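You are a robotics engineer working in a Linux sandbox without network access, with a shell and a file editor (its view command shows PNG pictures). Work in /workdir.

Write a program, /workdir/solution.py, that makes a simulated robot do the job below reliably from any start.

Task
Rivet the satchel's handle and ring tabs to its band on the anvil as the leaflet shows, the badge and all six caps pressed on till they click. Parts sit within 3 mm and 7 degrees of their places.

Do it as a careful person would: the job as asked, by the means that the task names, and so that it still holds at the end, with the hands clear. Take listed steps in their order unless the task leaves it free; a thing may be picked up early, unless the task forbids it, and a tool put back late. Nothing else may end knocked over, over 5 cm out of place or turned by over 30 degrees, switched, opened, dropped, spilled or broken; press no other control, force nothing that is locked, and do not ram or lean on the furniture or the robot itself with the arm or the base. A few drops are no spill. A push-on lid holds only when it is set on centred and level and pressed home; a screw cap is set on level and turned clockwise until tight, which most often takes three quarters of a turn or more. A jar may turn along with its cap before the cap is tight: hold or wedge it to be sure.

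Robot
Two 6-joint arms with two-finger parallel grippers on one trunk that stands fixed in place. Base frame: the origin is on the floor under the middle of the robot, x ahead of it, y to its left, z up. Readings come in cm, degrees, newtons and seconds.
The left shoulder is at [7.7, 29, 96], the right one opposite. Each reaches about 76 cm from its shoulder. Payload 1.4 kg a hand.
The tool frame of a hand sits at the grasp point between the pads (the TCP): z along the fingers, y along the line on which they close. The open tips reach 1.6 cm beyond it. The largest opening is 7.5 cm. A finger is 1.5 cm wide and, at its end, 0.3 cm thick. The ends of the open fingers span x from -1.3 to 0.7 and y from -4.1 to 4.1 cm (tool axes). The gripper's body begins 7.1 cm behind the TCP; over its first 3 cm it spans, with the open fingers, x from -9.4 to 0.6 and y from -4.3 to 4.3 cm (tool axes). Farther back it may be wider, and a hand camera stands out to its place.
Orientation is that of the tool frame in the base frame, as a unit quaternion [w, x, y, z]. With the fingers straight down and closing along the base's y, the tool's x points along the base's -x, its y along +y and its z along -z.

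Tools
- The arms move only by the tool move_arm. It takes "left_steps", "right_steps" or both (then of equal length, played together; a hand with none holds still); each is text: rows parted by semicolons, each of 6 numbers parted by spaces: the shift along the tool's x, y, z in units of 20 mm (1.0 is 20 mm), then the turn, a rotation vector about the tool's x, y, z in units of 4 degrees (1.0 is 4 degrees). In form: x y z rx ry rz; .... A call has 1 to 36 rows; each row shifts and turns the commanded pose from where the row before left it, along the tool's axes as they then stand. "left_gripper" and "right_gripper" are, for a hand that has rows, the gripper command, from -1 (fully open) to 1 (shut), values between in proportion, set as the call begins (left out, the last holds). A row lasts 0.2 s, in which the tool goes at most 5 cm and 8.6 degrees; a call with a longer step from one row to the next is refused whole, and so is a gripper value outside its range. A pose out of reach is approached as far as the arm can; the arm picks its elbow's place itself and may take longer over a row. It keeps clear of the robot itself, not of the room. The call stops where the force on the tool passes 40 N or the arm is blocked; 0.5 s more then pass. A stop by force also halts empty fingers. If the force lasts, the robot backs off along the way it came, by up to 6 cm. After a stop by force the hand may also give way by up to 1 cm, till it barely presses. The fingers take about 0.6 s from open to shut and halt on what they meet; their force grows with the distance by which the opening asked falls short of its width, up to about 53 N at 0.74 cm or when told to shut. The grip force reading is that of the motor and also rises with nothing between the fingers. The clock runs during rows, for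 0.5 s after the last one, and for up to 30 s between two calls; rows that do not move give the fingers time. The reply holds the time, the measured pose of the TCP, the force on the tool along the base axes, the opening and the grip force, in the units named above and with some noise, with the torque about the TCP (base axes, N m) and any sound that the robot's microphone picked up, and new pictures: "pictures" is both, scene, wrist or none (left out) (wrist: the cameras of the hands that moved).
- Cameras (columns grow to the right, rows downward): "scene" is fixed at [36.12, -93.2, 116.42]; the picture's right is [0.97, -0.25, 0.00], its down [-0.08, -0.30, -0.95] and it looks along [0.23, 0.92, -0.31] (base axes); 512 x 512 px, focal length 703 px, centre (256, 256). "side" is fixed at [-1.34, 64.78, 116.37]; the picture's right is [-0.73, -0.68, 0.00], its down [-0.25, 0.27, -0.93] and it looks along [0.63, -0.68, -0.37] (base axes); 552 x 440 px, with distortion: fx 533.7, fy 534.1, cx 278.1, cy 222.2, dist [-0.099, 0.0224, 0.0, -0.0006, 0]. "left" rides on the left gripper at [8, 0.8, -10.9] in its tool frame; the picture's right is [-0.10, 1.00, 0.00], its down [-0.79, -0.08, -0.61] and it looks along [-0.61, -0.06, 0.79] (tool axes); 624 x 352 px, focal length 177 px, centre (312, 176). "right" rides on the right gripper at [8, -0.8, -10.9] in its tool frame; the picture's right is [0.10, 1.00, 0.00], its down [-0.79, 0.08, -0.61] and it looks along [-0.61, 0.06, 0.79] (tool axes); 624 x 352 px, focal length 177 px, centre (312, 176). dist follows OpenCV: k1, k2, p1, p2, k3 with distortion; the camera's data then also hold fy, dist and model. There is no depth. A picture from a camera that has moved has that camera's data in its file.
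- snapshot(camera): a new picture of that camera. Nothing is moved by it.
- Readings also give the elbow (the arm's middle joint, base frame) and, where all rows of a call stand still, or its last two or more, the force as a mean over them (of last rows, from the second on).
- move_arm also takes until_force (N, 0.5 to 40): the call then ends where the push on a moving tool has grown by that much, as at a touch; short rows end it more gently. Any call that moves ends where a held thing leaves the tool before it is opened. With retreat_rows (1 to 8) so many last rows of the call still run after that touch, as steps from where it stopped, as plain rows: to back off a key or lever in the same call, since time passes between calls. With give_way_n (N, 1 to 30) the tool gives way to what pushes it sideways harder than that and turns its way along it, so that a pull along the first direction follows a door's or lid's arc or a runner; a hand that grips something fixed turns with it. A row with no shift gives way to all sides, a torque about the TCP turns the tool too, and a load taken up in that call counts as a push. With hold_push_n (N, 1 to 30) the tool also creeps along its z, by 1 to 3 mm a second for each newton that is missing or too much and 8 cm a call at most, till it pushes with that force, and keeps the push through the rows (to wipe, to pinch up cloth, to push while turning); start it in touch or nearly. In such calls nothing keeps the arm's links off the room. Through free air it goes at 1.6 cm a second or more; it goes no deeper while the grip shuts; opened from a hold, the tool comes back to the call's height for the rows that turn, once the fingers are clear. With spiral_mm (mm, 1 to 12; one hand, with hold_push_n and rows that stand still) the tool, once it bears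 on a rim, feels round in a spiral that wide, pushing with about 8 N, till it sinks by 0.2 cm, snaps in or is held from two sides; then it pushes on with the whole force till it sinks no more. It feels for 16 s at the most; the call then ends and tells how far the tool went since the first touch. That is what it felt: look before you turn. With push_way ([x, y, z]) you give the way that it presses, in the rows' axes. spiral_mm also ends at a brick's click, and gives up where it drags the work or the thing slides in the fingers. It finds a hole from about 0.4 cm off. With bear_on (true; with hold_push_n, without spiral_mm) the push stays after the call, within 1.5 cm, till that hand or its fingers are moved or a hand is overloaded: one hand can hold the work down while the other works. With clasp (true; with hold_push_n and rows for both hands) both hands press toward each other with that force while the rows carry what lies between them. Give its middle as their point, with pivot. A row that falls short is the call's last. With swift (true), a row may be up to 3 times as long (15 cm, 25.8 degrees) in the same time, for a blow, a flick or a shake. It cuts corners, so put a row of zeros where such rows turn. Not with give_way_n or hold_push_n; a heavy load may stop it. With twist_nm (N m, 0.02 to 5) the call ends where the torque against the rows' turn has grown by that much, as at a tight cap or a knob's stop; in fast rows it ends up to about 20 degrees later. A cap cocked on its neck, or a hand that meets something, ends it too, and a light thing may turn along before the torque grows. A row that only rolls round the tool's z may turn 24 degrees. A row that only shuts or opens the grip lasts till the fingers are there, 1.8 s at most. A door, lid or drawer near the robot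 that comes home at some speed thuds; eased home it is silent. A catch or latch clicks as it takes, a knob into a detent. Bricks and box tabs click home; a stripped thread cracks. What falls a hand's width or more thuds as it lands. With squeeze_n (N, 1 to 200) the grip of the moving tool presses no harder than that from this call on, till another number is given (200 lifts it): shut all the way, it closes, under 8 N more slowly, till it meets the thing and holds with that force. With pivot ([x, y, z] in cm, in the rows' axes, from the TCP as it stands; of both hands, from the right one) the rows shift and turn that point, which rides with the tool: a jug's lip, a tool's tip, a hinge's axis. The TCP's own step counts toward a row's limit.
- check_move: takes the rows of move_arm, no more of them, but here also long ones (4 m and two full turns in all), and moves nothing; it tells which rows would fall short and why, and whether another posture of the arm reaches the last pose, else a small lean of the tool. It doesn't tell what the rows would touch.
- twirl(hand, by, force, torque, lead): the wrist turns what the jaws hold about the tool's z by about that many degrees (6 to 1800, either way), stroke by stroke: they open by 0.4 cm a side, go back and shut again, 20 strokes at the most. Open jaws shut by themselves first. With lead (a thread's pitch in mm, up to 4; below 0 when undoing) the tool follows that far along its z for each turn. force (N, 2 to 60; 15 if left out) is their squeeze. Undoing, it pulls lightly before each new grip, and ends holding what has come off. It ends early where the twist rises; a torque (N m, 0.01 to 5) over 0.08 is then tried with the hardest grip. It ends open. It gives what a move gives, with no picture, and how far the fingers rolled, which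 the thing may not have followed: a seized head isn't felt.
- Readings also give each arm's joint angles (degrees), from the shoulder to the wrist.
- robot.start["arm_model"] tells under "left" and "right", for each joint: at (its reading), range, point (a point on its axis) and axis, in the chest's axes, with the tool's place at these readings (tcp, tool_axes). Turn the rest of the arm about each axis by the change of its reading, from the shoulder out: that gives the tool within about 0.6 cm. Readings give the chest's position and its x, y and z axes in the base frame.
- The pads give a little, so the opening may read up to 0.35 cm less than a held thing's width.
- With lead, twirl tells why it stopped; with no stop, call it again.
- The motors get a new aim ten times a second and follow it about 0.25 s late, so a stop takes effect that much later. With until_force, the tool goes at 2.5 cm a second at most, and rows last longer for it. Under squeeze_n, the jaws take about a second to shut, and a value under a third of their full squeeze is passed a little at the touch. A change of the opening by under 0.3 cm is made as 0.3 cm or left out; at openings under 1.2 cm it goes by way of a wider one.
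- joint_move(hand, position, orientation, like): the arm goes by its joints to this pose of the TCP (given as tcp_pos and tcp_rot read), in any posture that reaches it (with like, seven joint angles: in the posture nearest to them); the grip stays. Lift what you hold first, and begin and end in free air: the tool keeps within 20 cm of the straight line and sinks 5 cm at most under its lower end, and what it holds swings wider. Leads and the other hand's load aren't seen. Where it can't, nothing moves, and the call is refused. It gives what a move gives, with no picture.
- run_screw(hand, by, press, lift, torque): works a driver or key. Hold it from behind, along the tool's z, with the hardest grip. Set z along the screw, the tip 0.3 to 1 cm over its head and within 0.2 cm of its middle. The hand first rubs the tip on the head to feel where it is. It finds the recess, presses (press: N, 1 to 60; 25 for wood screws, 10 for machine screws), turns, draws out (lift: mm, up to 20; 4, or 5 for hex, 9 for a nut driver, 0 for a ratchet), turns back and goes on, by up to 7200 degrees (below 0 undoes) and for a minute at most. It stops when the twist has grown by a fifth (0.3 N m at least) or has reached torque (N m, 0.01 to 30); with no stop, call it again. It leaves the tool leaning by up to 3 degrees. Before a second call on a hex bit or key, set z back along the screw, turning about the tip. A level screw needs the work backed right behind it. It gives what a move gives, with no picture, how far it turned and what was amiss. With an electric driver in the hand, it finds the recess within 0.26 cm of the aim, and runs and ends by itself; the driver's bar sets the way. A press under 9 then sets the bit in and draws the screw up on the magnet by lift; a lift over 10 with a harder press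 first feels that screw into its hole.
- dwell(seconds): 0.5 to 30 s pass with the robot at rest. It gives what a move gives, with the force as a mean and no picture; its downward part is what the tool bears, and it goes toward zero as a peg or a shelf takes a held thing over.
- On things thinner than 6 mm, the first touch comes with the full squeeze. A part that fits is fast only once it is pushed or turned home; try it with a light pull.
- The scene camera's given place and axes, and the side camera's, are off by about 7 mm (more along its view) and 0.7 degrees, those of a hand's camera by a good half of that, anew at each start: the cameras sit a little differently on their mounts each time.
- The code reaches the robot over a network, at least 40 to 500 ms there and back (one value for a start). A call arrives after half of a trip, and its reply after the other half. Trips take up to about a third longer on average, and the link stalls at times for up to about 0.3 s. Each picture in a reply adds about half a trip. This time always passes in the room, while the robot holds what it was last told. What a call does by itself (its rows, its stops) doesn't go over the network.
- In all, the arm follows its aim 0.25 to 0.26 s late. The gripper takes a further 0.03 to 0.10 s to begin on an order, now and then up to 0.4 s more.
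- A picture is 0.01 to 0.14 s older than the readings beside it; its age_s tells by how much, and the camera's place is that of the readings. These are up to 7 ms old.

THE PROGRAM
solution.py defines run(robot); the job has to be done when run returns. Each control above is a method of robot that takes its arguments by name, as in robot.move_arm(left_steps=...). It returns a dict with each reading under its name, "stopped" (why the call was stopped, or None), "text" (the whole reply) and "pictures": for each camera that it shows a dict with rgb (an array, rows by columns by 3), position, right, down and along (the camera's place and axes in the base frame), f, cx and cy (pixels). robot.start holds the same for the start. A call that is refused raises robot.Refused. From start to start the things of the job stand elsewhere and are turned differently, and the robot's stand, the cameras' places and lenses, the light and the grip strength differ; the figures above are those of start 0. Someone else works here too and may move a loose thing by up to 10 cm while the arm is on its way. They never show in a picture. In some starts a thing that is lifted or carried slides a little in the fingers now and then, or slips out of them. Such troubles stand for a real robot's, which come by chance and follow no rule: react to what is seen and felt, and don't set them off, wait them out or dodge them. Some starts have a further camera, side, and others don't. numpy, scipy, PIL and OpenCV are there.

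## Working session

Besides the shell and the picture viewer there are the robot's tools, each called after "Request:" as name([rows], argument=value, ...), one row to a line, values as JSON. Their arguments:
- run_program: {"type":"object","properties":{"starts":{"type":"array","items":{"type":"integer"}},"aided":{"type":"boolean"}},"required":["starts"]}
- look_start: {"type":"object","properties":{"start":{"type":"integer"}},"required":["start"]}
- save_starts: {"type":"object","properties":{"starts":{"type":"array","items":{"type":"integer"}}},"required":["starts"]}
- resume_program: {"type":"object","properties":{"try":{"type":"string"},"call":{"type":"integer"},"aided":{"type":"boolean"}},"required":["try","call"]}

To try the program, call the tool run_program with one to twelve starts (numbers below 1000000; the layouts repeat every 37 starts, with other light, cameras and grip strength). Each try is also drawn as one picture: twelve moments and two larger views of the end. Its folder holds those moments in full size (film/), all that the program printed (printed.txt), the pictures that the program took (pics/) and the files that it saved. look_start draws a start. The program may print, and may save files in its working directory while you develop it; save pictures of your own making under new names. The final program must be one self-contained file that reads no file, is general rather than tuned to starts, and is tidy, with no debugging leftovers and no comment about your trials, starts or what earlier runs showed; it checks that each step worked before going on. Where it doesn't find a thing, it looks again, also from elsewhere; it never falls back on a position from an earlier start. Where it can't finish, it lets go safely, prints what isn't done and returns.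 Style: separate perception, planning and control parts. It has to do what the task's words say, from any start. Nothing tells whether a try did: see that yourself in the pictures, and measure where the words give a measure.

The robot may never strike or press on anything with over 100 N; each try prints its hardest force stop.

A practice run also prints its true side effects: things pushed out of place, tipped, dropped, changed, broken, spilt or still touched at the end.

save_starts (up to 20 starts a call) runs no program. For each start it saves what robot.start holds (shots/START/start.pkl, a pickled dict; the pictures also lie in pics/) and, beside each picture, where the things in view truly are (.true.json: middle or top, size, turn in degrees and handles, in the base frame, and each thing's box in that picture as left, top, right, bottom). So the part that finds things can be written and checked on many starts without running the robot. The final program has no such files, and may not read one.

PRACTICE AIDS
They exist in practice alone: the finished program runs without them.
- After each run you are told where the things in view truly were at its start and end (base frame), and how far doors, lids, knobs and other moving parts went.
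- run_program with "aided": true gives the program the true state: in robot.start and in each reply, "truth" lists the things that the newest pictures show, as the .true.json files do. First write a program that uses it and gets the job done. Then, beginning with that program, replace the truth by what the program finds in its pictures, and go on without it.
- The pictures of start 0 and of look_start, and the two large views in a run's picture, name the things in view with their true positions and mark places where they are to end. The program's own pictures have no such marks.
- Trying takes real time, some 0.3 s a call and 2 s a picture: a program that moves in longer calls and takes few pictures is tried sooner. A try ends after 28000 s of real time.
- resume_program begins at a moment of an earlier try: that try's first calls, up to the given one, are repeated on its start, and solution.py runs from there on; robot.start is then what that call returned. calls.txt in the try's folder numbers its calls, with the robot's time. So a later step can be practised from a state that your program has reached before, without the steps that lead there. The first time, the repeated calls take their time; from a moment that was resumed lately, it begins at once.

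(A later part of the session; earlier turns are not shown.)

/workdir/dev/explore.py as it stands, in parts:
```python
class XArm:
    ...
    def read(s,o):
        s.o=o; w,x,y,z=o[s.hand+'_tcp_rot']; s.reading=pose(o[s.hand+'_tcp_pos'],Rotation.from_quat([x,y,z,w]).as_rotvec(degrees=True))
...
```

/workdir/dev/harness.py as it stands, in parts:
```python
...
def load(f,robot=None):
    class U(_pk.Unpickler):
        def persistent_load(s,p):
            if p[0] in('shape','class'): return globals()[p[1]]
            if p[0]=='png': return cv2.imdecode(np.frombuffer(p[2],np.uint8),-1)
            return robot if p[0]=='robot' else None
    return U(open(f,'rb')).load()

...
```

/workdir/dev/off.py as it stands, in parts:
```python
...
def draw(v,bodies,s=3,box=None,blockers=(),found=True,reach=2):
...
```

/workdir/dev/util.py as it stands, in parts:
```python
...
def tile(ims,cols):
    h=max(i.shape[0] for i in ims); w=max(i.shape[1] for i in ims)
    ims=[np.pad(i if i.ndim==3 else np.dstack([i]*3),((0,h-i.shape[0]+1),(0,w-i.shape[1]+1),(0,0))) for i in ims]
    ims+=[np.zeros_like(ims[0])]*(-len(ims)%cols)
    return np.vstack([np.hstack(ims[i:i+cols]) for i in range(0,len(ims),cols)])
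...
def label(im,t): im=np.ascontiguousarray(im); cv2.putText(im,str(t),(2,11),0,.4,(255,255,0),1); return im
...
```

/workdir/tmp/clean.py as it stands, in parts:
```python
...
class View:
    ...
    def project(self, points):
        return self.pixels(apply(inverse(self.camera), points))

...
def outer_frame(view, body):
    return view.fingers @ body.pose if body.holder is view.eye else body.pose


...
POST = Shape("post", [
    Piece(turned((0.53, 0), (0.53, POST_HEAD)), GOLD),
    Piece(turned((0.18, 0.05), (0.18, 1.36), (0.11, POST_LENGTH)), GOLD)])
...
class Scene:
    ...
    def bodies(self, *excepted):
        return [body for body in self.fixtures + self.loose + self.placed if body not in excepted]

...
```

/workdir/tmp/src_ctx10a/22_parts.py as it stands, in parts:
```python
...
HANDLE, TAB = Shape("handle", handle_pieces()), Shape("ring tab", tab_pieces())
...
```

```bash
cd /workdir && grep -n "STEP DONE\|TROUBLE\|PLAN\|RELAY\|RESULT\|POSTS\|SNAP" runs/061_start207/dev.txt | cut -c1-220 | head -90
```

```text
27:RELAY cap [ 51.  -28.9  75. ]->[ 41.3 -11.3  75. ] right cost 6.4 tilt 9->9 az 0->120 at [-0.2 -0.   0.7] tilt 180 -> 180
37:RELAY cap [ 41.3 -11.2  75. ]->[31.3 12.7 74.7] left cost 0.7 tilt 51->33 az 15->-105 at [0.3 0.  0.3] tilt 180 -> 96
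47:RELAY cap [31.9 14.1 75. ]->[35.3 -5.3 74.7] right cost 0.7 tilt 51->33 az 60->120 at [ 0.3 -0.   0.3] tilt 180 -> 96
57:RELAY cap [35.7 -4.9 74.6]->[35.3 -5.3 74.2] right cost 0.7 tilt 45->33 az 121->120 at [-0.  0.  0.] tilt 90 -> 12
67:PLAN post at 12.1 cm from  post [30.  -1.9 74.1]->[47.3 10.8 76.4] left cost 0.0 tilt 5->5 az -45->45 at [ 0.2 -0.2  0.8]
80:PLAN post at 9.6 cm from t post [30.8 -7.  74. ]->[47.3  8.3 76.4] left cost 0.0 tilt 5->5 az -15->75 at [ 0.3 -0.1  0.8]
95:PLAN post at 7.5 cm from t post [41.  -4.3 74. ]->[47.3  6.2 76.4] left cost 0.1 tilt 15->15 az -30->-75 at [ 0.3 -0.2  0.9]
108: RESULT post at 12.1 cm from  q 0.89 [-0.03  0.11 -0.02 -1.01 -0.67  0.  ] None call 302
109: RESULT post at 9.6 cm from t q 0.90 [ 0.01  0.08 -0.02 -1.8   1.14  0.  ] None call 302
110: RESULT post at 7.5 cm from t q 0.94 [ 0.01  0.11 -0.   -0.47 -3.5   0.  ] None call 302
111:STEP DONE the post at 12.1 cm from the anvil's middle call 302 real 1007
112:PLAN post at -12.1 cm from post [ 43.  -28.9  75.2]->[ 47.3 -13.4  76.4] right cost 0.0 tilt 5->5 az -0->90 at [0.3 0.  0.8]
125:PLAN post at -9.6 cm from  post [ 39.5 -14.2  74. ]->[ 47.3 -10.9  76.4] right cost 0.0 tilt 5->5 az 30->120 at [0.3 0.2 0.8]
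138:PLAN post at -7.5 cm from  post [ 26.5 -23.1  74. ]->[47.3 -8.8 76.4] right cost 0.3 tilt 10->10 az 15->135 at [0.1 0.  0.8]
151: RESULT post at -12.1 cm from q 0.89 [-0.05 -0.09 -0.04 -2.64  0.11  0.  ] None call 366
152: RESULT post at -9.6 cm from  q 0.84 [ 0.   -0.04 -0.04  1.45 -1.68  0.  ] None call 366
153: RESULT post at -7.5 cm from  q 0.80 [ 0.01 -0.02 -0.04  1.94  0.74 -0.  ] None call 366
154:STEP DONE the post at -12.1 cm from the anvil's middle call 366 real 1126
155:PLAN strip at 0.0 cm from  strip [45.8 31.8 76. ]->[47.3 -1.3 76.6] left cost 2.0 tilt 25->25 az 5->-90 at [-0.7  0.  -0.2]
192: RESULT strip at 0.0 cm from  q 0.88 [ 0.05 -0.16  0.02  0.22  0.79  0.21] None call 402
193:  gleam 0.37  gleam 0.48  gleam 0.47  gleam 0.50  gleam 0.50  gleam 0.48  gleam 0.23  gleam 0.49  gleam 0.48  gleam 0.44  gleam 0.52  gleam 0.43  gleam 0.50 POSTS [True, True, True, True, True, True]
194:  gleam 0.37  gleam 0.48  gleam 0.47  gleam 0.50  gleam 0.50  gleam 0.48  gleam 0.23  gleam 0.49  gleam 0.48  gleam 0.44  gleam 0.52  gleam 0.43  gleam 0.50STEP DONE the strip at 0.0 cm from the anvil's middle call 4
195:PLAN band at 0.0 cm from t band [46.4 25.1 76. ]->[47.3 -1.3 76.8] left cost 0.5 tilt 25->25 az 5->-90 at [-0.7  0.  -0.2]
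216: RESULT band at 0.0 cm from t q 0.81 [-0.04  0.05 -0.01 -0.38 -1.32  0.13] None call 437
217:STEP DONE the band at 0.0 cm from the anvil's middle call 437 real 1325
218:PLAN badge at 0.0 cm from  badge [40.5  1.4 75.4]->[47.3 -1.3 77.2] right cost 0.5 tilt 25->25 az 87->90 at [0.5 0.  0.6]
236: RESULT badge at 0.0 cm from  q 0.99 [ 0.04 -0.   -0.    0.59 -0.75 -0.28] None call 463
244:  SNAP badge True 31
246:STEP DONE the badge at 0.0 cm from the anvil's middle call 476 real 1470
247:PLAN ring tab at 12.1 cm f ring tab [58.   1.7 74. ]->[47.3 10.8 77.1] right cost 3.1 tilt 40->40 az 45->0 at [ 1.6 -0.1  1.8]
268: RESULT ring tab at 12.1 cm f q 0.75 [ 0.05 -0.03 -0.02  0.33  0.59 -0.41] None call 505
269:STEP DONE the ring tab at 12.1 cm from the anvil's middle call 505 real 1572
270:PLAN ring tab at -12.1 cm  ring tab [58.1  9.6 74. ]->[ 47.3 -13.4  77.1] left cost 3.8 tilt 45->45 az -62->0 at [1.6 0.1 1.8]
410:TROUBLE the ring tab does not go over its posts call 567
413:PLAN ring tab at -12.1 cm  ring tab [58.8  9.9 74. ]->[ 47.3 -13.4  77.1] left cost 7.8 tilt 45->45 az -62->0 at [1.6 0.1 1.8]
416:TROUBLE a ring tab is not where it should be call 580
420:PLAN ring tab at -12.1 cm  ring tab [48.1 18.8 74. ]->[ 47.3 -13.4  77.1] left cost 6.9 tilt 45->45 az -13->-90 at [1.9 0.  0.9]
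423:TROUBLE a ring tab is not where it should be call 591
428:PLAN ring tab at -12.1 cm  ring tab [ 42.7 -15.2  75.2]->[ 47.3 -13.4  77.1] right cost 4.0 tilt 5->5 az -18->90 at [1.2 0.  0.5]
431:TROUBLE a ring tab is not where it should be call 603
435:RELAY ring tab [39.8 39.1 74. ]->[31.3  2.7 74. ] left cost 1.1 tilt 10->10 az 96->-90 at [ 1.6 -0.1  1.7] tilt 0 -> 0
438:TROUBLE a ring tab is not where it should be call 614
444:RELAY ring tab [ 61.5 -29.6  74. ]->[ 39.3 -15.3  74. ] right cost 5.0 tilt 35->35 az -8->-60 at [1.9 0.  0.9] tilt 0 -> 0
447:TROUBLE a ring tab is not where it should be call 633
451:RELAY ring tab [41.9 26.7 74. ]->[31.3  2.7 74. ] left cost 31.1 tilt 5->5 az -70->45 at [1.2 0.  0.5] tilt 0 -> 0
454:TROUBLE a ring tab is not where it should be call 644
462:RELAY ring tab [49.  44.7 74. ]->[31.3  2.7 74. ] left cost 2.3 tilt 10->10 az 100->-45 at [1.6 0.1 1.7] tilt 0 -> 0
```

```bash
cd /workdir && cat src/30_plan.py
```

```text
# =============================================================================================
# Planning
# =============================================================================================

TIP_CORNERS = np.array([-0.52, 0.7])  # the x of the two corners of a finger's tip
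ALL_ROUND = range(0, 360, 15)
PRESSING_TILT = 12  # puts the wrist above the fingertips, so that it does not kick aside when a part gives

# The places from which the right hand surveys the table, each with its yaw, tilt and lean; the
# left hand takes their mirror images.
TOUR = [((30, -20, 96), 20, 0, 0), ((40, -10, 92), 10, 0, 0), ((48, -13, 89), 20, 14, 0), ((42, -10, 87), 70, 5, 0),
        ((43, -28, 88), 75, 5, 0), ((36, -18, 90), 30, 0, 24), ((36, -16, 89), 20, 0, -24), ((38, -17, 88), -45, 0, 0),
        ((26, -12, 88), 0, -8, 0), ((28, -30, 88), -10, 0, 0)]
PARKED = ((24, -42, 98), -20, 0, 0)


def station(eye, place, yaw, tilt, lean):
    """A pose that is given for the right hand, for this eye's hand."""
    side = eye.kinematics.sign
    return pointing(np.multiply(place, (1, side, 1)), yaw * side, tilt, lean * side)


class Slot:
    """The place of one part: along the anvil, above its top, and the slots on whose parts it is
    centred. The badge and the caps stand proud of their places until they are pressed."""

    def __init__(self, shape, along, height, yaws, anchors=()):
        self.shape, self.along, self.yaws, self.anchors = shape, along, yaws, anchors
        self.proud = {BADGE: 0.14, CAP: 0.15}.get(shape, 0)
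        self.height = height + self.proud
        self.ends = np.outer((-1, 1), X) * {STRIP: 12.1, BAND: 12.1, HANDLE: 9.6, BADGE: 1.1}.get(shape, 0)
        self.part, self.done = None, False

    def __str__(self):
        return "the %s at %.1f cm from the anvil's middle" % (self.shape.name, self.along)

    def goals(self, scene):
        return [scene.on_anvil(self.along, self.height, yaw) for yaw in self.yaws]

    def home(self, scene, near):
        """The goal that is turned most like a given pose, centred on the anchors as they stand."""
        goal = max(self.goals(scene), key=lambda goal: goal[:3, 0] @ near[:3, 0])
        if not self.anchors:
            return goal
        offsets = np.array([slot.part.place - scene.on_anvil(slot.along)[:3, 3] for slot in self.anchors])
        levers = np.array([slot.along - self.along for slot in self.anchors])
        turn = np.degrees(levers @ offsets @ scene.anvil.pose[:3, 1] / max(levers @ levers, 1))
        return nudged(goal, np.r_[offsets.mean(0)[:2], 0, 0, 0, turn])


def leaflet_steps():
    """The slots in the order of the leaflet; those of one list are checked together."""
    posts = [Slot(POST, along, -DIMPLE_DEPTH, ALL_ROUND) for along in POST_PLACES]
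    on_band = STRIP_THICKNESS + BAND_THICKNESS
    band = Slot(BAND, 0, STRIP_THICKNESS, (0, 180), posts)
    singles = [Slot(STRIP, 0, 0, (0, 180), posts), band, Slot(BADGE, 0, on_band, (0, 180), [band]),
               Slot(TAB, POST_PLACES[5], on_band, [0], posts[5:]), Slot(TAB, POST_PLACES[0], on_band, [180], posts[:1]),
               Slot(HANDLE, 0, on_band, (0, 180), posts[1:5]),
               *(Slot(CAP, post.along, on_band + FOOT_THICKNESS, ALL_ROUND, [post]) for post in [posts[5], *posts[:5]])]
    return [posts[:2:-1], posts[:3], *([slot] for slot in singles)]


class Grasp:
    """A pose of the fingers on a part, the width that they hold, and how far they open for it."""

    def __init__(self, fingers, width, opening, cost=0.0):
        self.fingers, self.width, self.opening, self.cost = fingers, width, opening, cost
        self.point_in_part = apply(fingers, FINGER_END * Z)


def pinch(point, yaw, tilt, pad_x, pad_height=0.0, lean=0.0):
    """The pose of fingers that have this point of their pads at the given point."""
    return pointing(point, yaw, tilt, lean) @ pose((-pad_x, 0, pad_height - FINGER_END))


def corner_drop(pad_x, tilt):
    """How far the lowest corner of tilted fingertips is below this point of their ends."""
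    return np.max((TIP_CORNERS - pad_x) * np.sin(np.radians(tilt)))


def pinch_down_to(level, along, yaw, tilt, lean=0.0, pad_x=None):
    """The pose of fingers whose lowest corner is on this level, beside the given x."""
    pad_x = np.interp(tilt, (-15, 5, 35, 50), (0.0, 0.35, 0.35, 0.6)) if pad_x is None else pad_x
    return pinch((along, 0, level + corner_drop(pad_x, tilt)), yaw, tilt, pad_x, 0, lean)


def tilt_cost(tilt, best=5):
    return ((tilt - best) / 30) ** 2 + max(tilt - 45, -20 - tilt, 0) / 3


@functools.cache
def grasps_of(shape):
    """The ways to hold a part for putting it in its place."""
    tilts = np.r_[-34, -30:51:5, 53]
    if shape is POST:
        return ([Grasp(pinch_down_to(level, 0, yaw, tilt), 0.36, 1.8, cost + tilt_cost(tilt))
                 for yaw in ALL_ROUND for tilt in tilts for level, cost in ((0.75, 0), (1.05, 5))]
                + [Grasp(pinch_down_to(0.75, 0, yaw, tilt, 0, 0.52), 0.36, 1.8, 4 + tilt_cost(tilt))
                   for yaw in ALL_ROUND for tilt in range(-10, 11, 5)])
    if shape is CAP:
        return ([Grasp(pinch_down_to(0.14, 0, yaw, tilt), 1.14, 2.3, tilt_cost(tilt, PRESSING_TILT))
                 for yaw in ALL_ROUND for tilt in tilts]
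                + [Grasp(pinch_down_to(0.1, 0, yaw, tilt, 0, pad_x), 1.14, 1.9, 3 + tilt_cost(tilt))
                   for yaw in ALL_ROUND for tilt, pad_x in ((20, -0.4), (30, -0.15), (40, 0.05), (50, 0.35))])
    if shape in (STRIP, BAND):
        width = np.ptp(shape.corners[:, 1])
        overhanging = [(-0.45 - 0.03 * abs(lean), lean, abs(lean) / 2) for lean in (0, -7, 7, -14, 14)]
        return [Grasp(pinch_down_to(level, along, yaw, tilt, lean), width, width + 1.4,
                      cost + tilt_cost(tilt) + max(tilt - 30, 0) / 5 + (along / 5) ** 2)
                for yaw in (0, 180) for tilt in tilts[4:-1] for along in np.arange(-11, 11.1)
                for level, lean, cost in [*overhanging, (0.0, 0, 25)]]
    if shape is HANDLE:
        return [Grasp(pinch((0, 0, 4.46), yaw, tilt, 0, 0.9, lean), 1.72, 3.6, tilt_cost(tilt) + (lean / 20) ** 2)
                for yaw in (0, 180) for tilt in tilts for lean in np.arange(-60, 61, 7.5)]
    if shape is TAB:
        return ([Grasp(pinch((RING, 0, 1.7), yaw, tilt, 0.1), 0.34, 1.8, tilt_cost(tilt))
                 for yaw in (-90, 90) for tilt in tilts]
                + [Grasp(pinch_down_to(0.45, RING, yaw, tilt), 3.0, 4.4, 4 + tilt_cost(tilt))
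                   for yaw in (0, 180) for tilt in tilts])
    return [Grasp(pinch_down_to(0.27, 0, yaw, tilt, 0, np.interp(tilt, (-15, 15), (-0.37, 0.55))),
                  width, width + 1.4, cost + tilt_cost(tilt))
            for yaws, width, cost in (((0, 180), 1.76, 0), ((-90, 90), 3.92, 15)) for yaw in yaws for tilt in tilts]


# High grips that reach the farthest caps, but are too weak for pressing them on.
CAP_FETCHES = [Grasp(pinch_down_to(0.35, 0, yaw, 51.5), 1.14, 2.1, 6) for yaw in range(0, 360, 5)]

# The line about which a small part is turned upright: its direction, its height in the part, and its length there.
AXLES = {POST: (Y, POST_HEAD / 2, 1.12), CAP: (Y, 0.42, 1.12), BADGE: (X, 0.19, 3.92)}


def fallen_grasps(body, turns=(-90, 90)):
    """The ways to hold a fallen small part; unless other turns are given, at the ends of its axle."""
    axle, height, width = AXLES[body.shape]
    middle = apply(body.pose, height * Z)
    rise = min(middle[2] - max(apply(body.pose, body.shape.corners)[:, 2].min(), TABLE) - 0.12, 0.48)
    grasps = []
    for turn, tilt in itertools.product(turns, range(-33, 52, 6)):
        pad_x = np.interp(tilt, (-27, 45), (0.05, 0.3))
        pad_height = (rise - corner_drop(pad_x, tilt)) / np.cos(np.radians(tilt))
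        fingers = pinch(middle, heading(body.pose[:3, :3] @ axle) + turn, tilt, pad_x, pad_height)
        grasps.append(Grasp(inverse(body.pose) @ fingers, width, width + 1.1, (wrap(turn, 90) / 15) ** 2))
    return grasps


@functools.cache
def pushes_on(shape):
    """The ways to set the fingertips on the top of a part."""
    top = shape.corners[:, 2].max() * Z
    return [Grasp(pinch(top, yaw, tilt, 0.6), 0.3, 0.3, ((tilt - PRESSING_TILT) / 5) ** 2)
            for yaw in ALL_ROUND for tilt in range(6, 49, 3)]


def clearance(shape, placed, obstacles):
    """The least gap between a shape at a pose and the obstacles, up to 1.5 cm."""
    edges = apply(placed, shape.edges)
    gap = 1.5
    for body in obstacles:
        near = edges[norm(edges - apply(body.pose, body.shape.middle)) < body.shape.radius + 1.5]
        if len(near):
            gap = min(gap, body.shape.distance(apply(inverse(body.pose), near)),
                      shape.distance(apply(inverse(placed) @ body.pose, body.shape.edges)))
    return gap


def clearance_above(shape, placed, obstacles):
    """As clearance, also on the way down to that pose."""
    return min(clearance(shape, shifted(placed, rise * Z), obstacles) for rise in (0, 1.3, 3))


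def crowding_at(fingers, opening, obstacles):
    """The cost of bringing the fingers down to a pose among obstacles. They may end close above
    what the part lies on, but need room at their sides."""
    hand = gripper(round(opening, 1))
    last = clearance(hand, fingers, obstacles)
    if last < -0.15:
        return np.inf
    beside = min(clearance(hand, shifted(fingers, rise * Z), obstacles) for rise in (0.5, 1.5, 3))
    cost = 12 * max(1 - beside / 0.65, 0) ** 2 + 3 * max(1 - last / 0.3, 0) ** 2 + 20 * (min(last, beside) < 0.02)
    return cost if beside > -0.15 else np.inf


def hindrance(eye, fingers, spot, screens):
    """The cost of a camera that comes close to these bodies, or does not see the spot for them, on the way down to a pose."""
    cameras = [shifted(fingers @ inverse(eye.grip), rise * Z)[:3, 3] for rise in (1.2, 3)]
    blind = sum(hidden_from(camera, spot[None], screens, 0.3)[0] or eye.ledge_hides(camera, spot - X) for camera in cameras)
    return 3 * blind + 10 * (1 - clearance(CAMERA, fingers, [body for body in screens if body.shape in TALL]) / 1.5) ** 2


def likeliest(tried):
    """Where a hole most likely is, from where it seemed to be, after dabs at these offsets have missed it."""
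    offsets = prism(list(itertools.product(np.linspace(-0.4, 0.4, 41), repeat=2)), 0)
    odds = (1 + (norm(offsets) / 0.12) ** 2) ** -2
    for offset in tried:
        odds *= 1 - 0.7 * np.exp(-(norm((offsets - offset)[:, :2]) / 0.085) ** 2)
    return offsets[odds.argmax()]


class Transfer:
    """One carry of a part: the hand, its grasp, and the poses at which it takes and leaves the part."""

    def __init__(self, eye, grasp, start, goal, cost, crowding):
        self.eye, self.grasp, self.start, self.goal = eye, grasp, start, goal
        self.cost, self.crowding = cost + crowding, crowding  # in all, and of the obstacles at the goal


class Planner:
    """Chooses hands, grasps, stopovers and viewpoints that suit the arms and keep clear of things."""

    FRONT, BACK, LEFT = -20, 19, 34  # how far the table is free, in the frame of the bench

    def __init__(self, scene, eyes):
        self.scene, self.eyes = scene, eyes
        self.mishaps = []  # the poses of the fingers at which something has gone wrong
        self.strong_reach = dict.fromkeys(eyes, 54)  # how far from its base each arm can press hard enough

    def bad_luck(self, fingers):
        """The cost of coming back to where something has gone wrong, turned in the same way."""
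        twists = [twist_between(mishap, fingers) for mishap in self.mishaps]
        return 4 * sum(norm(twist[:2]) < 2 and abs(twist[2]) < 4 and norm(twist[3:]) < 20 for twist in twists)

    def feebleness(self, goals):
        """The cost, for each arm and goal, of having to press a part home there."""
        return 1.5 * np.maximum([[norm((goal[:3, 3] - eye.kinematics.base)[:2]) - self.strong_reach[eye] for goal in goals]
                                 for eye in self.eyes], 0)

    def by_arm(self, goals, goal_costs):
        """Pairs each eye with the costs of the goals, which may be the same for both."""
        return zip(self.eyes, np.broadcast_to(goal_costs, (len(self.eyes), len(goals))))

    def strain(self, eye, fingers):
        """How awkward each of these poses is for the arm; infinite where it is out of reach."""
        kinematics, corners = eye.kinematics, gripper(2.0).outermost
        heights = fingers[..., 2, :3] @ corners.T + fingers[..., 2, 3:] - TABLE
        free = np.all(heights > np.interp(FINGER_END - corners[:, 2], (0, 6), (-0.15, 0.45)), -1)
        fingers, costs = fingers[free], np.where(free, 0.0, np.inf)
        for rise in (0, 2.5):
            tools = shifted(fingers, rise * Z - eye.errors[16:])
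            joints = kinematics.joints(tools) - eye.errors[:6]
            room = kinematics.margins(joints) - [5, 5, 7, 4, 4, 4]
            tight = np.maximum(1 - room / [15, 15, 49, 15, 15, 15], 0) ** 2 @ [1, 1, 3.8, 1, 1, 1]
            folded = np.sum(np.maximum((joints[:, [0, 2]] - [60, 135]) / 12, 0) ** 2, -1)
            stretched = 0.12 * np.maximum(32 - joints[:, 2], 0) ** 2  # the arm then sways
            gap = kinematics.trunk_gap(tools)
            near_trunk = 4 * np.maximum(1 - gap / 4, 0) ** 2 + 20 * np.maximum(0.7 - gap, 0)
            costs[free] += np.where((room.min(-1) > 0) & (gap > -1.5), tight + folded + stretched + near_trunk, np.inf)
        fingers = inverse(self.scene.bench) @ fingers
        x, y, z = np.moveaxis(fingers[:, :3, :3] @ corners.T + fingers[:, :3, 3:], 1, 0)
        costs[free] += 2 * np.maximum(x - self.BACK - 0.3 * z, 0).max(-1) + 0.2 * np.maximum(y - self.LEFT - z, 0).max(-1)
        return costs

    def strains(self, eye, places, holds, place_costs=0):
        """The strain of each hold on a part at each of these poses."""
        batches = np.array_split(np.reshape(places, (-1, 1, 4, 4)), len(places) * len(holds) // 5000 + 1)
        return np.vstack([self.strain(eye, batch @ holds) for batch in batches]) + np.reshape(place_costs, (-1, 1))

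    def transfers(self, start, goals, grasps, obstacles, goal_costs=0):
        """Yields the ways to carry a part from start to one of the goals, about the best first."""
        crowdings = {}

        def crowding(fingers, opening):
            key = opening, fingers.round(2).tobytes()
            if key not in crowdings:
                crowdings[key] = crowding_at(fingers, opening, obstacles) + self.bad_luck(fingers)
            return crowdings[key]

        @functools.cache
        def hindrance_at_start(eye, grasp):
            screens = [body for body in obstacles if body.shape in (*TALL, ANVIL, BADGE, BAND, STRIP)]
            return hindrance(eye, start @ grasp.fingers, apply(start, grasp.point_in_part), screens)

        tall = [body for body in obstacles if body.shape in TALL]
        options = []
        holds = np.array([grasp.fingers for grasp in grasps])
        for eye, extras in self.by_arm(goals, goal_costs):
            costs = self.strain(eye, start @ holds) + [grasp.cost for grasp in grasps]
            usable = np.flatnonzero(np.isfinite(costs))
            costs = costs[usable] + self.strains(eye, goals, holds[usable], extras)
            options += [(costs[k, j], eye, grasps[usable[j]], goals[k]) for k, j in np.argwhere(np.isfinite(costs))]
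        options.sort(key=lambda option: option[0])
        waiting = []
        for cost, eye, grasp, goal in options:
            while waiting and waiting[-1].cost <= cost:
                yield waiting.pop()
            cost += crowding(start @ grasp.fingers, grasp.opening)
            at_goal = crowding(goal @ grasp.fingers, grasp.width + 0.3) if np.isfinite(cost) else np.inf
            if np.isfinite(at_goal):
                cost += hindrance(eye, goal @ grasp.fingers, goal[:3, 3] + 0.6 * Z, tall)
                waiting.append(Transfer(eye, grasp, start, goal, cost + hindrance_at_start(eye, grasp), at_goal))
                waiting.sort(key=lambda transfer: -transfer.cost)
        yield from reversed(waiting)

    def prospects(self, starts, goals, grasps, goal_costs=0):
        """The cost of the best transfer from each of the starts, leaving obstacles aside."""
        holds = np.array([grasp.fingers for grasp in grasps])
        return np.min([(self.strains(eye, starts, holds) + [grasp.cost for grasp in grasps]
                        + self.strains(eye, goals, holds, extras).min(0, initial=np.inf)).min(1)
                       for eye, extras in self.by_arm(goals, goal_costs)], 0)

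    def outlook(self, shape, starts, goals):
        """The prospects of upright parts of this shape; caps are pressed home by the hand that brings them."""
        return self.prospects(starts, goals, grasps_of(shape), self.feebleness(goals) * (shape is CAP))

    def room(self, body, spots):
        """How far these spots are from the other things and from the borders of the free table, up to 6 cm."""
        others = np.vstack([apply(other.pose, other.shape.edges) for other in self.scene.standing(body)])
        depths = apply(inverse(self.scene.bench), spots)[..., 0]
        to_border = np.minimum(depths - self.FRONT, self.BACK - depths) + 2
        return np.minimum(KDTree(others[:, :2]).query(spots[..., :2])[0], np.minimum(to_border, 6))

    def free_spots(self, body):
        """Poses for a small part on the bare table in front of the anvil, in six places with the most room round them."""
        spots = apply(self.scene.bench, [(-x, y, 0) for x in range(6, 17, 2) for y in range(-18, 19, 2)])
        room, chosen = self.room(body, spots) - 0.01 * norm(spots - body.place), []
        for _ in range(6):
            chosen.append(spots[room.argmax()])
            room[norm(spots - chosen[-1]) < 7] = -np.inf
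        return [pose(spot, yaw * Z) for spot in chosen for yaw in ALL_ROUND]

    def free_lanes(self, body):
        """The poses for a long part on the bare table that have the most room round them."""
        poses = np.array([self.scene.bench @ pose((x, y, 0), yaw * Z) for x in (*range(-16, -7, 2), 8, 10, 12)
                          for y in range(-21, 16, 3) for yaw in ALL_ROUND])
        spines = poses[:, None, :3, 3] + np.arange(-10, 11)[:, None] * poses[:, None, :3, 0]
        return poses[np.argsort(-self.room(body, spines).min(1))[:40]]

    def rests(self, body, tilts=(0,), drops=(0,)):
        """Poses in which a part can be let go, and their costs, which grow from tilt to tilt: on the
        bare table or, for the long flat parts, across the block, where their ends can be taken again."""
        poses, costs = [], []
        blocks = [other for other in self.scene.fixtures if other.shape is BLOCK and body.shape in (STRIP, BAND)]
        others = self.scene.standing(body, *blocks)
        flats = ([block.pose @ pose((0, y, BLOCK_TOP), yaw * Z)
                  for block in blocks for y in (0, -4, 4) for yaw in (0, -15, 15, 180, 165, 195)]
                 or (self.free_lanes if body.shape.radius > 5 else self.free_spots)(body))
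        for flat in flats:
            front = apply(inverse(self.scene.bench) @ flat, body.shape.corners)[:, 0].min()
            gap = clearance(body.shape, flat, others)
            if gap > 0.15 if blocks else gap > 1.0 and front > self.FRONT:
                for tilt, drop in itertools.product(tilts, drops):
                    turn = pose(turn=tilt * AXLES.get(body.shape, [Y])[0])
                    lowest = apply(turn, body.shape.corners)[:, 2].min() if body.shape in SMALL else 0
                    poses.append(flat @ shifted(turn, (drop - lowest) * Z))
                    costs.append(0.5 * tilts.index(tilt) ** 2 + 3 * drop)
        return poses, costs

    def deliveries(self, body, goals):
        """Yields the ways to carry an upright part straight to one of the goals."""
        return self.transfers(body.pose, goals, grasps_of(body.shape), self.scene.standing(body),
                              self.feebleness(goals) * (body.shape is CAP))

    def pushes(self, body):
        """Yields the ways to press on a part where it is."""
        return self.transfers(body.pose, [body.pose], pushes_on(body.shape), self.scene.standing(body),
                              self.feebleness([body.pose]))

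    def stopovers(self, body, goals):
        """Yields the ways to carry a part to a place from which it gets to one of the goals more easily."""
        rests, _ = self.rests(body)
        grasps = grasps_of(body.shape) + CAP_FETCHES * (body.shape is CAP)
        return self.transfers(body.pose, rests, grasps, self.scene.standing(body), self.outlook(body.shape, rests, goals))

    def returns(self, body, start, grasps):
        """Yields the ways to put a part back where it came from or, rather if it is a post or cap, on the bare table."""
        rests, costs = self.rests(body)
        return self.transfers(start, [body.berth, *rests], grasps, self.scene.standing(body),
                              [2 if body.shape in ROUND else -3, *costs])

    def rightings(self, body, detour_cost):
        """Yields the ways to turn a fallen small part onto its base or, if it lies on its top,
        onto its side, and the ways to lay it where that is done more easily."""
        tilt, obstacles = tilt_of(body.pose), self.scene.standing(body)
        rests, costs = self.rests(body, (90, 96, 99, 102) if tilt > 125 else (0, 12, 24, 34), (0.05, 0.25, 0.6))
        spins = range(0, 180, 15) if tilt > 170 and body.shape is CAP else [0]
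        twins = [Body(body.shape, body.pose @ pose(turn=spin * Z)) for spin in spins]
        options = [self.transfers(twin.pose, rests, fallen_grasps(twin), obstacles, costs) for twin in twins]
        layings, _ = self.rests(body, [tilt], [0.05])
        grasps = fallen_grasps(body, range(0, 360, 18) if body.shape is CAP else (-90, 90, -70, 70, -110, 110))
        detours = self.prospects(layings, rests, fallen_grasps(body), costs) + detour_cost
        return heapq.merge(*options, self.transfers(body.pose, layings, grasps, obstacles, detours), key=lambda t: t.cost)

    def access(self, body, obstacles):
        """The cost of taking an upright part up and setting it down again among these obstacles."""
        return next((transfer.cost for transfer in self.transfers(body.pose, [body.pose], grasps_of(body.shape), obstacles)),
                    np.inf)

    def needs_moving(self, body, finished):
        """Whether a part is in the way of the bodies of the finished work or would be walled in by them,
        or has fallen and so needs room all round."""
        spots = abs(apply(inverse(self.scene.anvil.pose) @ body.pose, body.shape.edges))[:, :2]
        if np.all(spots < (15.5, 2.5 if body.shape is HANDLE else 3.0), 1).any() or tilt_of(body.pose) > 35:
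            return True
        fixtures = self.scene.fixtures
        return body.shape is CAP and self.access(body, fixtures + finished) > max(self.access(body, fixtures) + 6, 12)

    def beside_posts(self, body, goal):
        """The shift from its goal at which a long flat part does not hide the posts, and keeps off the tall things."""
        tall = [other for other in self.scene.standing() if other.shape in TALL]
        return max((side * self.scene.bench[:3, 0] for side in (2.5, -2.5)),
                   key=lambda shift: clearance(body.shape, shifted(goal, 2 * Z + shift), tall))

    def sweep_places(self):
        """Places from whose near views the whole table round the anvil is seen."""
        return [apply(self.scene.bench, (x, y, 0)) for x, y in (
            (-12, 22), (10, 22), (10, 8), (-12, 8), (-12, -8), (10, -8), (10, -24), (-12, -24))]

    def lookout(self, place):
        """The point over a place at which to look so that the hand keeps above whatever may be there."""
        height = 5.5 if self.scene.lacks_tall() else 1.5
        return np.r_[place[:2], max(TABLE + height, level_at(place, self.scene.supports()) + 0.5)]

    def view_poses(self, eye, place, sought, apart_from, along, extra_cost):
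        """Yields poses from which a camera sees the bodies that are sought at a place closely and
        aslant, from other sides than the given views, and rather along this direction."""
        stances = list(itertools.product(ALL_ROUND, range(-20, 51, 10), (-6, -2, 1.5, 3.5, 6), (0, 4)))
        poses = np.array([pose(place, yaw * Z) @ pointing((beyond, 0, 4.6 - 0.02 * tilt + rise), 0, tilt)
                          for yaw, tilt, beyond, rise in stances])
        cameras = poses @ inverse(eye.grip)
        sights = place - cameras[:, :3, 3]
        costs = extra_cost + self.strain(eye, poses) + (norm(sights) / 9) ** 2 + 4 * unit(sights)[:, 2] ** 2
        costs += [0.3 * max(-tilt, tilt - 40, 0) + max(-beyond, 0) for _, tilt, beyond, _ in stances]
        costs += 25 * ramp(-unit(sights)[:, 2], 0.88, 1) - 20 * unit(sights) @ along
        costs[(dot(unit(sights), cameras[:, :3, 2]) < 0.82) | eye.ledge_hides(cameras[:, :3, 3], place - 2 * X)] = np.inf
        for view in apart_from:
            costs += 8 * np.maximum(unit(sights * [1, 1, 0]) @ unit((place - view.camera[:3, 3]) * [1, 1, 0]), 0) ** 2
        screens = [body for body in self.scene.standing(*sought) if body.shape not in ROUND]
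        usable, obstacles = np.flatnonzero(np.isfinite(costs)), self.scene.standing()
        for probe in place + prism(circle(0.45, count=4), -0.15) if len(usable) else ():
            costs[usable] += 5 * hidden_from(probe, cameras[usable, :3, 3], screens)
        for k in usable[np.argsort(costs[usable])]:
            if clearance_above(LOOKING_HAND, poses[k], obstacles) > 1.2:
                yield costs[k], eye, poses[k]
```

View /workdir/runs/061_start207/film.png

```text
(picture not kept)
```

```bash
cd /workdir && sed -n 268,312p runs/061_start207/dev.txt | cut -c1-200; cat tmp/f4.py; ls runs/061_start207/v | awk -F. '$1>504 && $1<600' | tr '\n' ' '
```

```text
 RESULT ring tab at 12.1 cm f q 0.75 [ 0.05 -0.03 -0.02  0.33  0.59 -0.41] None call 505
STEP DONE the ring tab at 12.1 cm from the anvil's middle call 505 real 1572
PLAN ring tab at -12.1 cm  ring tab [58.1  9.6 74. ]->[ 47.3 -13.4  77.1] left cost 3.8 tilt 45->45 az -62->0 at [1.6 0.1 1.8]
 seen [-0.02  0.1  -0.01  0.    0.   -1.41] [0.94] None
  belies 83 0.93
 at grasp err [ 0.02 -0.    0.02 -0.09 -0.12 -0.02] [-0.76  0.28  0.49]
 shut w 0.32 of 0.34 []
  in hand [-0.14  0.08  0.1  -0.3   0.    1.09] w 0.32 None
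  belies 63 0.87
  in hand [0.59, 0.9, 0.81, 0.81] [ 0.54 -0.04 -0.29  1.28 18.6   0.23] w 0.32 None
  in hand [0.68, 0.6, 0.68, 0.6] [ 0.03 -0.01  0.03  0.57 -0.41 -0.04] w 0.32 None
  in hand [0.71, 0.74, 0.7, 0.68] [ 0.02 -0.01  0.02  0.85  0.16  0.  ] w 0.32 None
   dab [ 0.11 -0.2  -0.14] seen [ 0.17 -0.25 -0.06 -0.6  -0.19 -0.12] h 78.01 [ 0.5 -1.6  1.7]
    ends [ 0.14 -0.21 -0.09  0.14 -0.21 -0.09]
    tried [ 0.14 -0.21 -0.09]
  in hand [0.74, 0.7, 0.68, 0.68] [ 0.04 -0.01  0.03  0.74 -0.01  0.01] w 0.32 None
   dab [-0.03 -0.03 -0.1 ] seen [-0.07 -0.14 -0.12 -0.33 -0.73  0.08] h 78.01 [0.  0.3 1.3]
    ends [-0.04 -0.16 -0.11 -0.04 -0.16 -0.11]
    tried [-0.04 -0.16 -0.11]
  in hand [0.79] [ 0.02 -0.01  0.01  0.82  0.46 -0.  ] w 0.32 None
   dab [-0.23 -0.1  -0.22] seen [-0.21 -0.15 -0.16 -0.2   0.22 -0.32] h 77.90 [-1.1  1.7  1. ]
    ends [-0.22 -0.16 -0.18 -0.22 -0.16 -0.18]
    tried [-0.22 -0.16 -0.18]
  in hand [0.71, 0.74, 0.71, 0.64] [ 0.04 -0.    0.02  0.57  0.08  0.03] w 0.32 None
   dab [-0.11 -0.1  -0.16] seen [-0.07 -0.12 -0.14 -0.28 -0.84  0.11] h 77.92 [-0.3  0.8  1.9]
    ends [-0.08 -0.11 -0.16 -0.08 -0.11 -0.16]
    tried [-0.08 -0.11 -0.16]
  in hand [0.72, 0.72, 0.66, 0.71] [ 0.03  0.    0.02  0.5  -0.13  0.02] w 0.32 None
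   dab [-0.16 -0.15 -0.16] seen [-0.02 -0.08 -0.15 -0.36 -0.89  0.08] h 77.92 [-0.9  1.4  1.9]
    ends [-0.08 -0.1  -0.15 -0.08 -0.1  -0.15]
    tried [-0.08 -0.1  -0.15]
  in hand [0.74, 0.79, 0.77, 0.69] [0.02 0.01 0.   0.34 0.34 0.04] w 0.32 None
   dab [-0.16 -0.2  -0.15] seen [-0.08 -0.15 -0.15 -0.33  0.11  0.09] h 77.92 [-0.2  0.7  1.6]
    ends [-0.13 -0.14 -0.14 -0.13 -0.14 -0.14]
    tried [-0.13 -0.14 -0.14]
  in hand [0.71, 0.7, 0.65, 0.6] [ 0.03  0.    0.04  0.36 -0.78  0.02] w 0.32 None
   dab [-0.07 -0.04 -0.1 ] seen [ 0.02 -0.04 -0.11 -0.34 -1.7  -0.07] h 77.96 [-0.3  0.7  1.2]
    ends [-0.   -0.05 -0.12 -0.   -0.05 -0.12]
    tried [-0.   -0.05 -0.12]
  in hand [0.72, 0.82, 0.69, 0.65] [ 0.01  0.01 -0.    0.23  0.42  0.06] w 0.32 None
   dab [-0.08 -0.15 -0.17] seen [-0.09 -0.2  -0.15 -0.36  0.54 -0.37] h 77.92 [-0.4 -1.   1.7]
    ends [-0.09 -0.11 -0.14 -0.09 -0.11 -0.14]
    tried [-0.09 -0.11 -0.14]
  in hand [0.57, 0.57, 0.59, 0.62] [-0.   -0.    0.03  0.81 -0.18  0.07] w 0.32 None
  in hand [0.79] [0.   0.01 0.01 0.17 0.   0.06] w 0.32 None
exec(open('/workdir/dev/off.py').read())
ims=[]
for n in (600,630,727,752,773):
    fs=glob.glob('/workdir/runs/060_start162/v/%04d.pkl'%n) or glob.glob('/workdir/runs/060_start162/v/%04d.pkl'%(n+1))
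    if not fs: continue
    S=load(fs[0]); v=S['v']; sc=S['sc']; b=[b for b in sc.loose if b.shape is CAP]
    print(n,v.fingers[:3,3],v.slack,v.white,[x.place for x in b])
    ims.append(cv2.resize(draw(v,sc.bodies(),2),None,None,.6,.6,cv2.INTER_AREA))
ims+= [0*ims[0]]*(6-len(ims))
cv2.imwrite('tmp/a.png',np.vstack([np.hstack(ims[i:i+2]) for i in (0,2,4)])[...,::-1])
0505.pkl 0508.pkl 0510.pkl 0513.pkl 0515.pkl 0518.pkl 0520.pkl 0521.pkl 0522.pkl 0523.pkl 0524.pkl 0525.pkl 0526.pkl 0527.pkl 0531.pkl 0533.pkl 0534.pkl 0535.pkl 0536.pkl 0537.pkl 0538.pkl 0539.pkl 0540.pkl 0544.pkl 0546.pkl 0547.pkl 0548.pkl 0549.pkl 0550.pkl 0551.pkl 0552.pkl 0553.pkl 0557.pkl 0559.pkl 0560.pkl 0561.pkl 0562.pkl 0563.pkl 0564.pkl 0565.pkl 0566.pkl 0570.pkl 0573.pkl 0580.pkl 0584.pkl 0586.pkl 0588.pkl 0591.pkl 0595.pkl 0597.pkl 
```

```bash
cd /workdir && cat dev/dbg.py dev/off.py; cat tmp/c2.py
```

```text
print=dprint; VV=[]
T0=_time.time()
_TN={'post':'rivet post','cap':'rivet cap','strip':'stiffening strip','band':'leather band','handle':'leather handle','ring tab':'ring tab','badge':'oval badge'}
def _truth(a,b,near):
    L=[t for t in a.reply.get('truth',[]) if t['name']==_TN[b.shape.name]]
    return min(L,key=lambda t:norm(np.array(t['centre'])-near)) if L else None
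def TR(a,b):
    P=b.pose if b.holder is None else a.fingers@b.pose; t=_truth(a,b,P[:3,3])
    return t and 'T %s y%d t%d'%(t['centre'],t['yaw'],t['tilt'])
def terr(a,b,v):
    P=outer_frame(v,b); m=apply(P,b.shape.middle); t=_truth(a,b,m)
    return t and 'T-est %s t%d/%d'%(np.array(t['centre'])-m,t['tilt'],tilt_of(P))
def describe(p): return '%s %s t%d %.2f'%(p[1].shape.name,p[1].place.round(1),tilt_of(p[1].pose),p[0])
def plan_text(b,t):
    G=t.start@t.grasp.fingers; E=t.goal@t.grasp.fingers
    return '%s %s->%s %s cost %.1f tilt %.0f->%.0f az %.0f->%.0f at %s'%(b.shape.name,b.place.round(1),t.goal[:3,3].round(1),t.eye.hand,t.cost,angle_between(G[:3,2],-Z),angle_between(E[:3,2],-Z),wrap(heading(G[:3,1])-90),wrap(heading(E[:3,1])-90),t.grasp.point_in_part.round(1))
def stock(job):
    print('STOCK',*['%s(%.1f,%.1f,%.1f%s)'%(b.shape.name,*b.place,' t%d'%tilt_of(b.pose) if tilt_of(b.pose)>5 else '') for b in job.scene.loose])

def DEV_TURN(job,slot):
    if not _os.path.exists('/workdir/tmp/TURN'): return
    tab=slot.part; home=slot.home(job.scene,tab.pose)
    try:
        measure_swivel(tab,home,job.look_at([slot]),job.scene.bodies()); print('DEVTURN before',twist_between(home,tab.pose),TR(job.hands.arm,tab))
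        g=[x for x in grasps_of(TAB) if (x.width<1)==(slot.along>0)]
        t=job.hands.first_possible(job.planner.transfers(tab.pose,[home@pose(turn=16*Z)],g,job.scene.standing(tab)))
        print('PLAN devturn',plan_text(tab,t)); job.hands.swivel(tab,t)
    except Exception: print(_tb.format_exc())
import sys; sys.path.insert(0,'/workdir/dev')
from util import *
for f in sorted(glob.glob('/workdir/src/*.py')): exec(compile(open(f).read(),f,'exec'))
def getviews(run):
    L=loadlog(run); st=L[0][2]; eyes={h:Eye(h,st) for h in('left','right')}
    V=[View(eyes[h],o) for n,k,o in L[1:] for h in o.get('pictures',{}) if h in eyes]
    return L,eyes,V
def truth(k):
    T={}
    for f in glob.glob('/workdir/shots/%d/pics/*.true.json'%(k%37)):
        for t in json.load(open(f))['things']: T[(t['name'],tuple(t['centre']))]=t
    return list(T.values())
def rect(v,T,ea,eb,res,ch=None):
    A,B=np.meshgrid(np.arange(ea[0],ea[1],res)+res/2,np.arange(eb[1],eb[0],-res)-res/2)
    uv=v.project(apply(T,np.dstack([A,B,0*A])))
    return sample(v.raw if ch is None else channel(v.raw/v.white,ch),uv,cv2.INTER_CUBIC),sample(v.clear,uv,cv2.INTER_NEAREST)
S9=[0,1,2,3,4,5,8,14,17,22,28,35]
def draw(v,bodies,s=3,box=None,blockers=(),found=True,reach=2):
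    im=zoom(v.raw,s).copy(); U=[]
    for b in bodies:
        for look,P,uv,n in outline_samples(v,b,blockers):
            U.append(uv)
            for p in uv: cv2.circle(im,tuple(((p+.5)*s-.5).round().astype(int)),0 if s<6 else 1,(255,0,0),-1)
    if box is not None:
        if np.isscalar(box):
            c=np.vstack(U).mean(0) if U else v.project(outer_frame(v,bodies[0])[:3,3]); c=np.clip(c,box,[624-box,352-box]); box=(c[0]-box,c[1]-box,c[0]+box,c[1]+box)
        x0,y0,x1,y1=[int(a)*s for a in box]; im=im[y0:y1,x0:x1]
    return im
def calib(V):
    eyes=list({v.eye:0 for v in V})
    marks,S=calibrate_on_spots(V); A=Body(ANVIL,Plan(V,.25,(22,-36),(72,42)).search(*PATTERNS[ANVIL])[0][1],(1,1,.0,0,0,2))
    for r in (4,3): adjust([trace(v,A,r) for v in V],[A],tolerance=r/2)
    for r in (3,2,1.5,1.5):
        T=[trace(v,A,r,noise=1) for v in V]; adjust(S+T,[A]+marks,V,eyes,tolerance=r/3)
    return A,marks,S,T
def facing(v,o,ext,res,ch=None):
    d=unit(o-v.camera[:3,3]); a=unit(np.cross(d,Z)); b=np.cross(a,d)
    return rect(v,frame(o,a,b,-d),(-ext,ext),(-ext,ext),res,ch)[0]
def nearest(V,p,k):
    return sorted([v for v in V if v.shows(p+np.array([[1,1,0],[-1,-1,0],[1,-1,1],[-1,1,1]])*.7).all()],key=lambda v:-v.scale(p))[:k]
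def loadC(k):
    C=pickle.load(open('/workdir/tmp/C.pkl','rb'))[k]; L,eyes,V=getviews('/workdir/runs/010_start%d'%k)
    for h in eyes: eyes[h].errors=C['errors'][h]; eyes[h].grip=C['grip'][h]
    for v,s in zip(V,C['slack']): v.slack=s; v.update()
    return eyes,V,Body(ANVIL,C['anvil'],(1,1,0,0,0,2))
def tr(k,name): return [t for t in truth(k) if name in t['name']]
def blend(V,F,ea,eb,res,power=6,top=None):
    A,B=np.meshgrid(np.arange(ea[0],ea[1],res)+res/2,np.arange(eb[1],eb[0],-res)-res/2); P=apply(F,np.dstack([A,B,0*A])); tot=wt=0
    for v in V:
        uv=v.project(P); d=v.camera[:3,3]-P; w=sample(cv2.erode(v.clear,np.ones((5,5))),uv,cv2.INTER_NEAREST)*(v.scale(P)/10*np.clip(unit(d)@F[:3,2],0,1))**power*(((P-v.camera[:3,3])@v.camera[:3,2])>2)
        tot=tot+w[...,None]*sample(v.raw,uv,cv2.INTER_CUBIC)/v.white; wt=wt+w
    return tot/np.maximum(wt,1e-12)[...,None]
def ticks(im,ea,eb,res):
    im=np.ascontiguousarray(im)
    for a in range(int(np.ceil(ea[0])),int(ea[1])+1):
        x=int((a-ea[0])/res); cv2.line(im,(x,0),(x,6 if a%5 else 14),(255,255,0))
    for b in range(int(np.ceil(eb[0])),int(eb[1])+1):
        y=int((eb[1]-b)/res); cv2.line(im,(0,y),(6 if b else 14,y),(255,255,0))
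    return im
SHAPES={s.name:s for s in (ANVIL,STRIP,BAND,RACK,HANDLE,TAB,BADGE,STAND,POST,CAP,BLOCK)}
def loadB(k):
    eyes,V,A=loadC(k); C=pickle.load(open('/workdir/tmp/C.pkl','rb'))[k]
    return eyes,V,[Body(SHAPES[n],p,s) for n,p,s in C['bodies']]
def infront(v,b,sc=5): return b.shape.radius>5 or (v.shows(b.place) and v.scale(b.place)>sc and (b.place-v.camera[:3,3])@v.camera[:3,2]>3)
exec(open('/workdir/dev/harness.py').read())
print=_b.print
exec(open('/workdir/dev/dbg.py').read())
print=_b.print
exec(open('/workdir/dev/off.py').read())
ims=[]
for a in sys.argv[1:]:
    run,call,x,y=a.split(':')
    fs=[f for f in sorted(glob.glob('/workdir/runs/%s/v/*.pkl'%run)) if int(f[-8:-4])<=int(call)][-3:]
    p=np.array([float(x),float(y),74.45]); SS=[load(f) for f in fs]; sc=SS[-1]['sc']; V=[S['v'] for S in SS]
    body=min(sc.loose,key=lambda b:norm(b.place-p))
    for f,v in zip(fs,V):
        v.balance()
        m=open_pixels(v,p,74,[b for b in sc.standing() if b.shape not in ROUND])
        c=v.project(p).astype(int); raw=v.raw.copy(); raw[m==0]=(raw[m==0]*0.7+[0,0,60]).astype(np.uint8)
        raw=np.pad(raw,((60,60),(60,60),(0,0)))
        ims.append(label(zoom(raw[c[1]+10:c[1]+110,c[0]+10:c[0]+110],4),'%s %s'%(f[-8:-4],v.eye.hand)))
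        print(v.camera[:3,3],v.white,describe(reidentify(body,[v],sc.standing(body),sc.supports())))
    print(describe(reidentify(body,V,sc.standing(body),sc.supports())))
out(tile(ims,3))
```

```bash
cd /workdir && cat > tmp/g1.py <<'E'
exec(open('/workdir/dev/off.py').read())
ims=[]
for n in (513,515,520,536,550,566,570,573,580):
    S=load('/workdir/runs/061_start207/v/%04d.pkl'%n); v=S['v']; sc=S['sc']
    tabs=[b for b in sc.bodies() if b.shape is TAB and b not in sc.placed]
    c=v.project(outer_frame(v,tabs[0])[:3,3]+0.8*Z); c=np.clip(c,55,[624-55,352-55]).astype(int)
    box=(c[0]-55,c[1]-55,c[0]+55,c[1]+55)
    ims.append(label(draw(v,tabs+[b for b in sc.placed if b.shape is POST],4,box),str(n)))
cv2.imwrite('tmp/a.png',tile(ims,3)[...,::-1])
E
python3 tmp/g1.py
```

```text
(no output)
```

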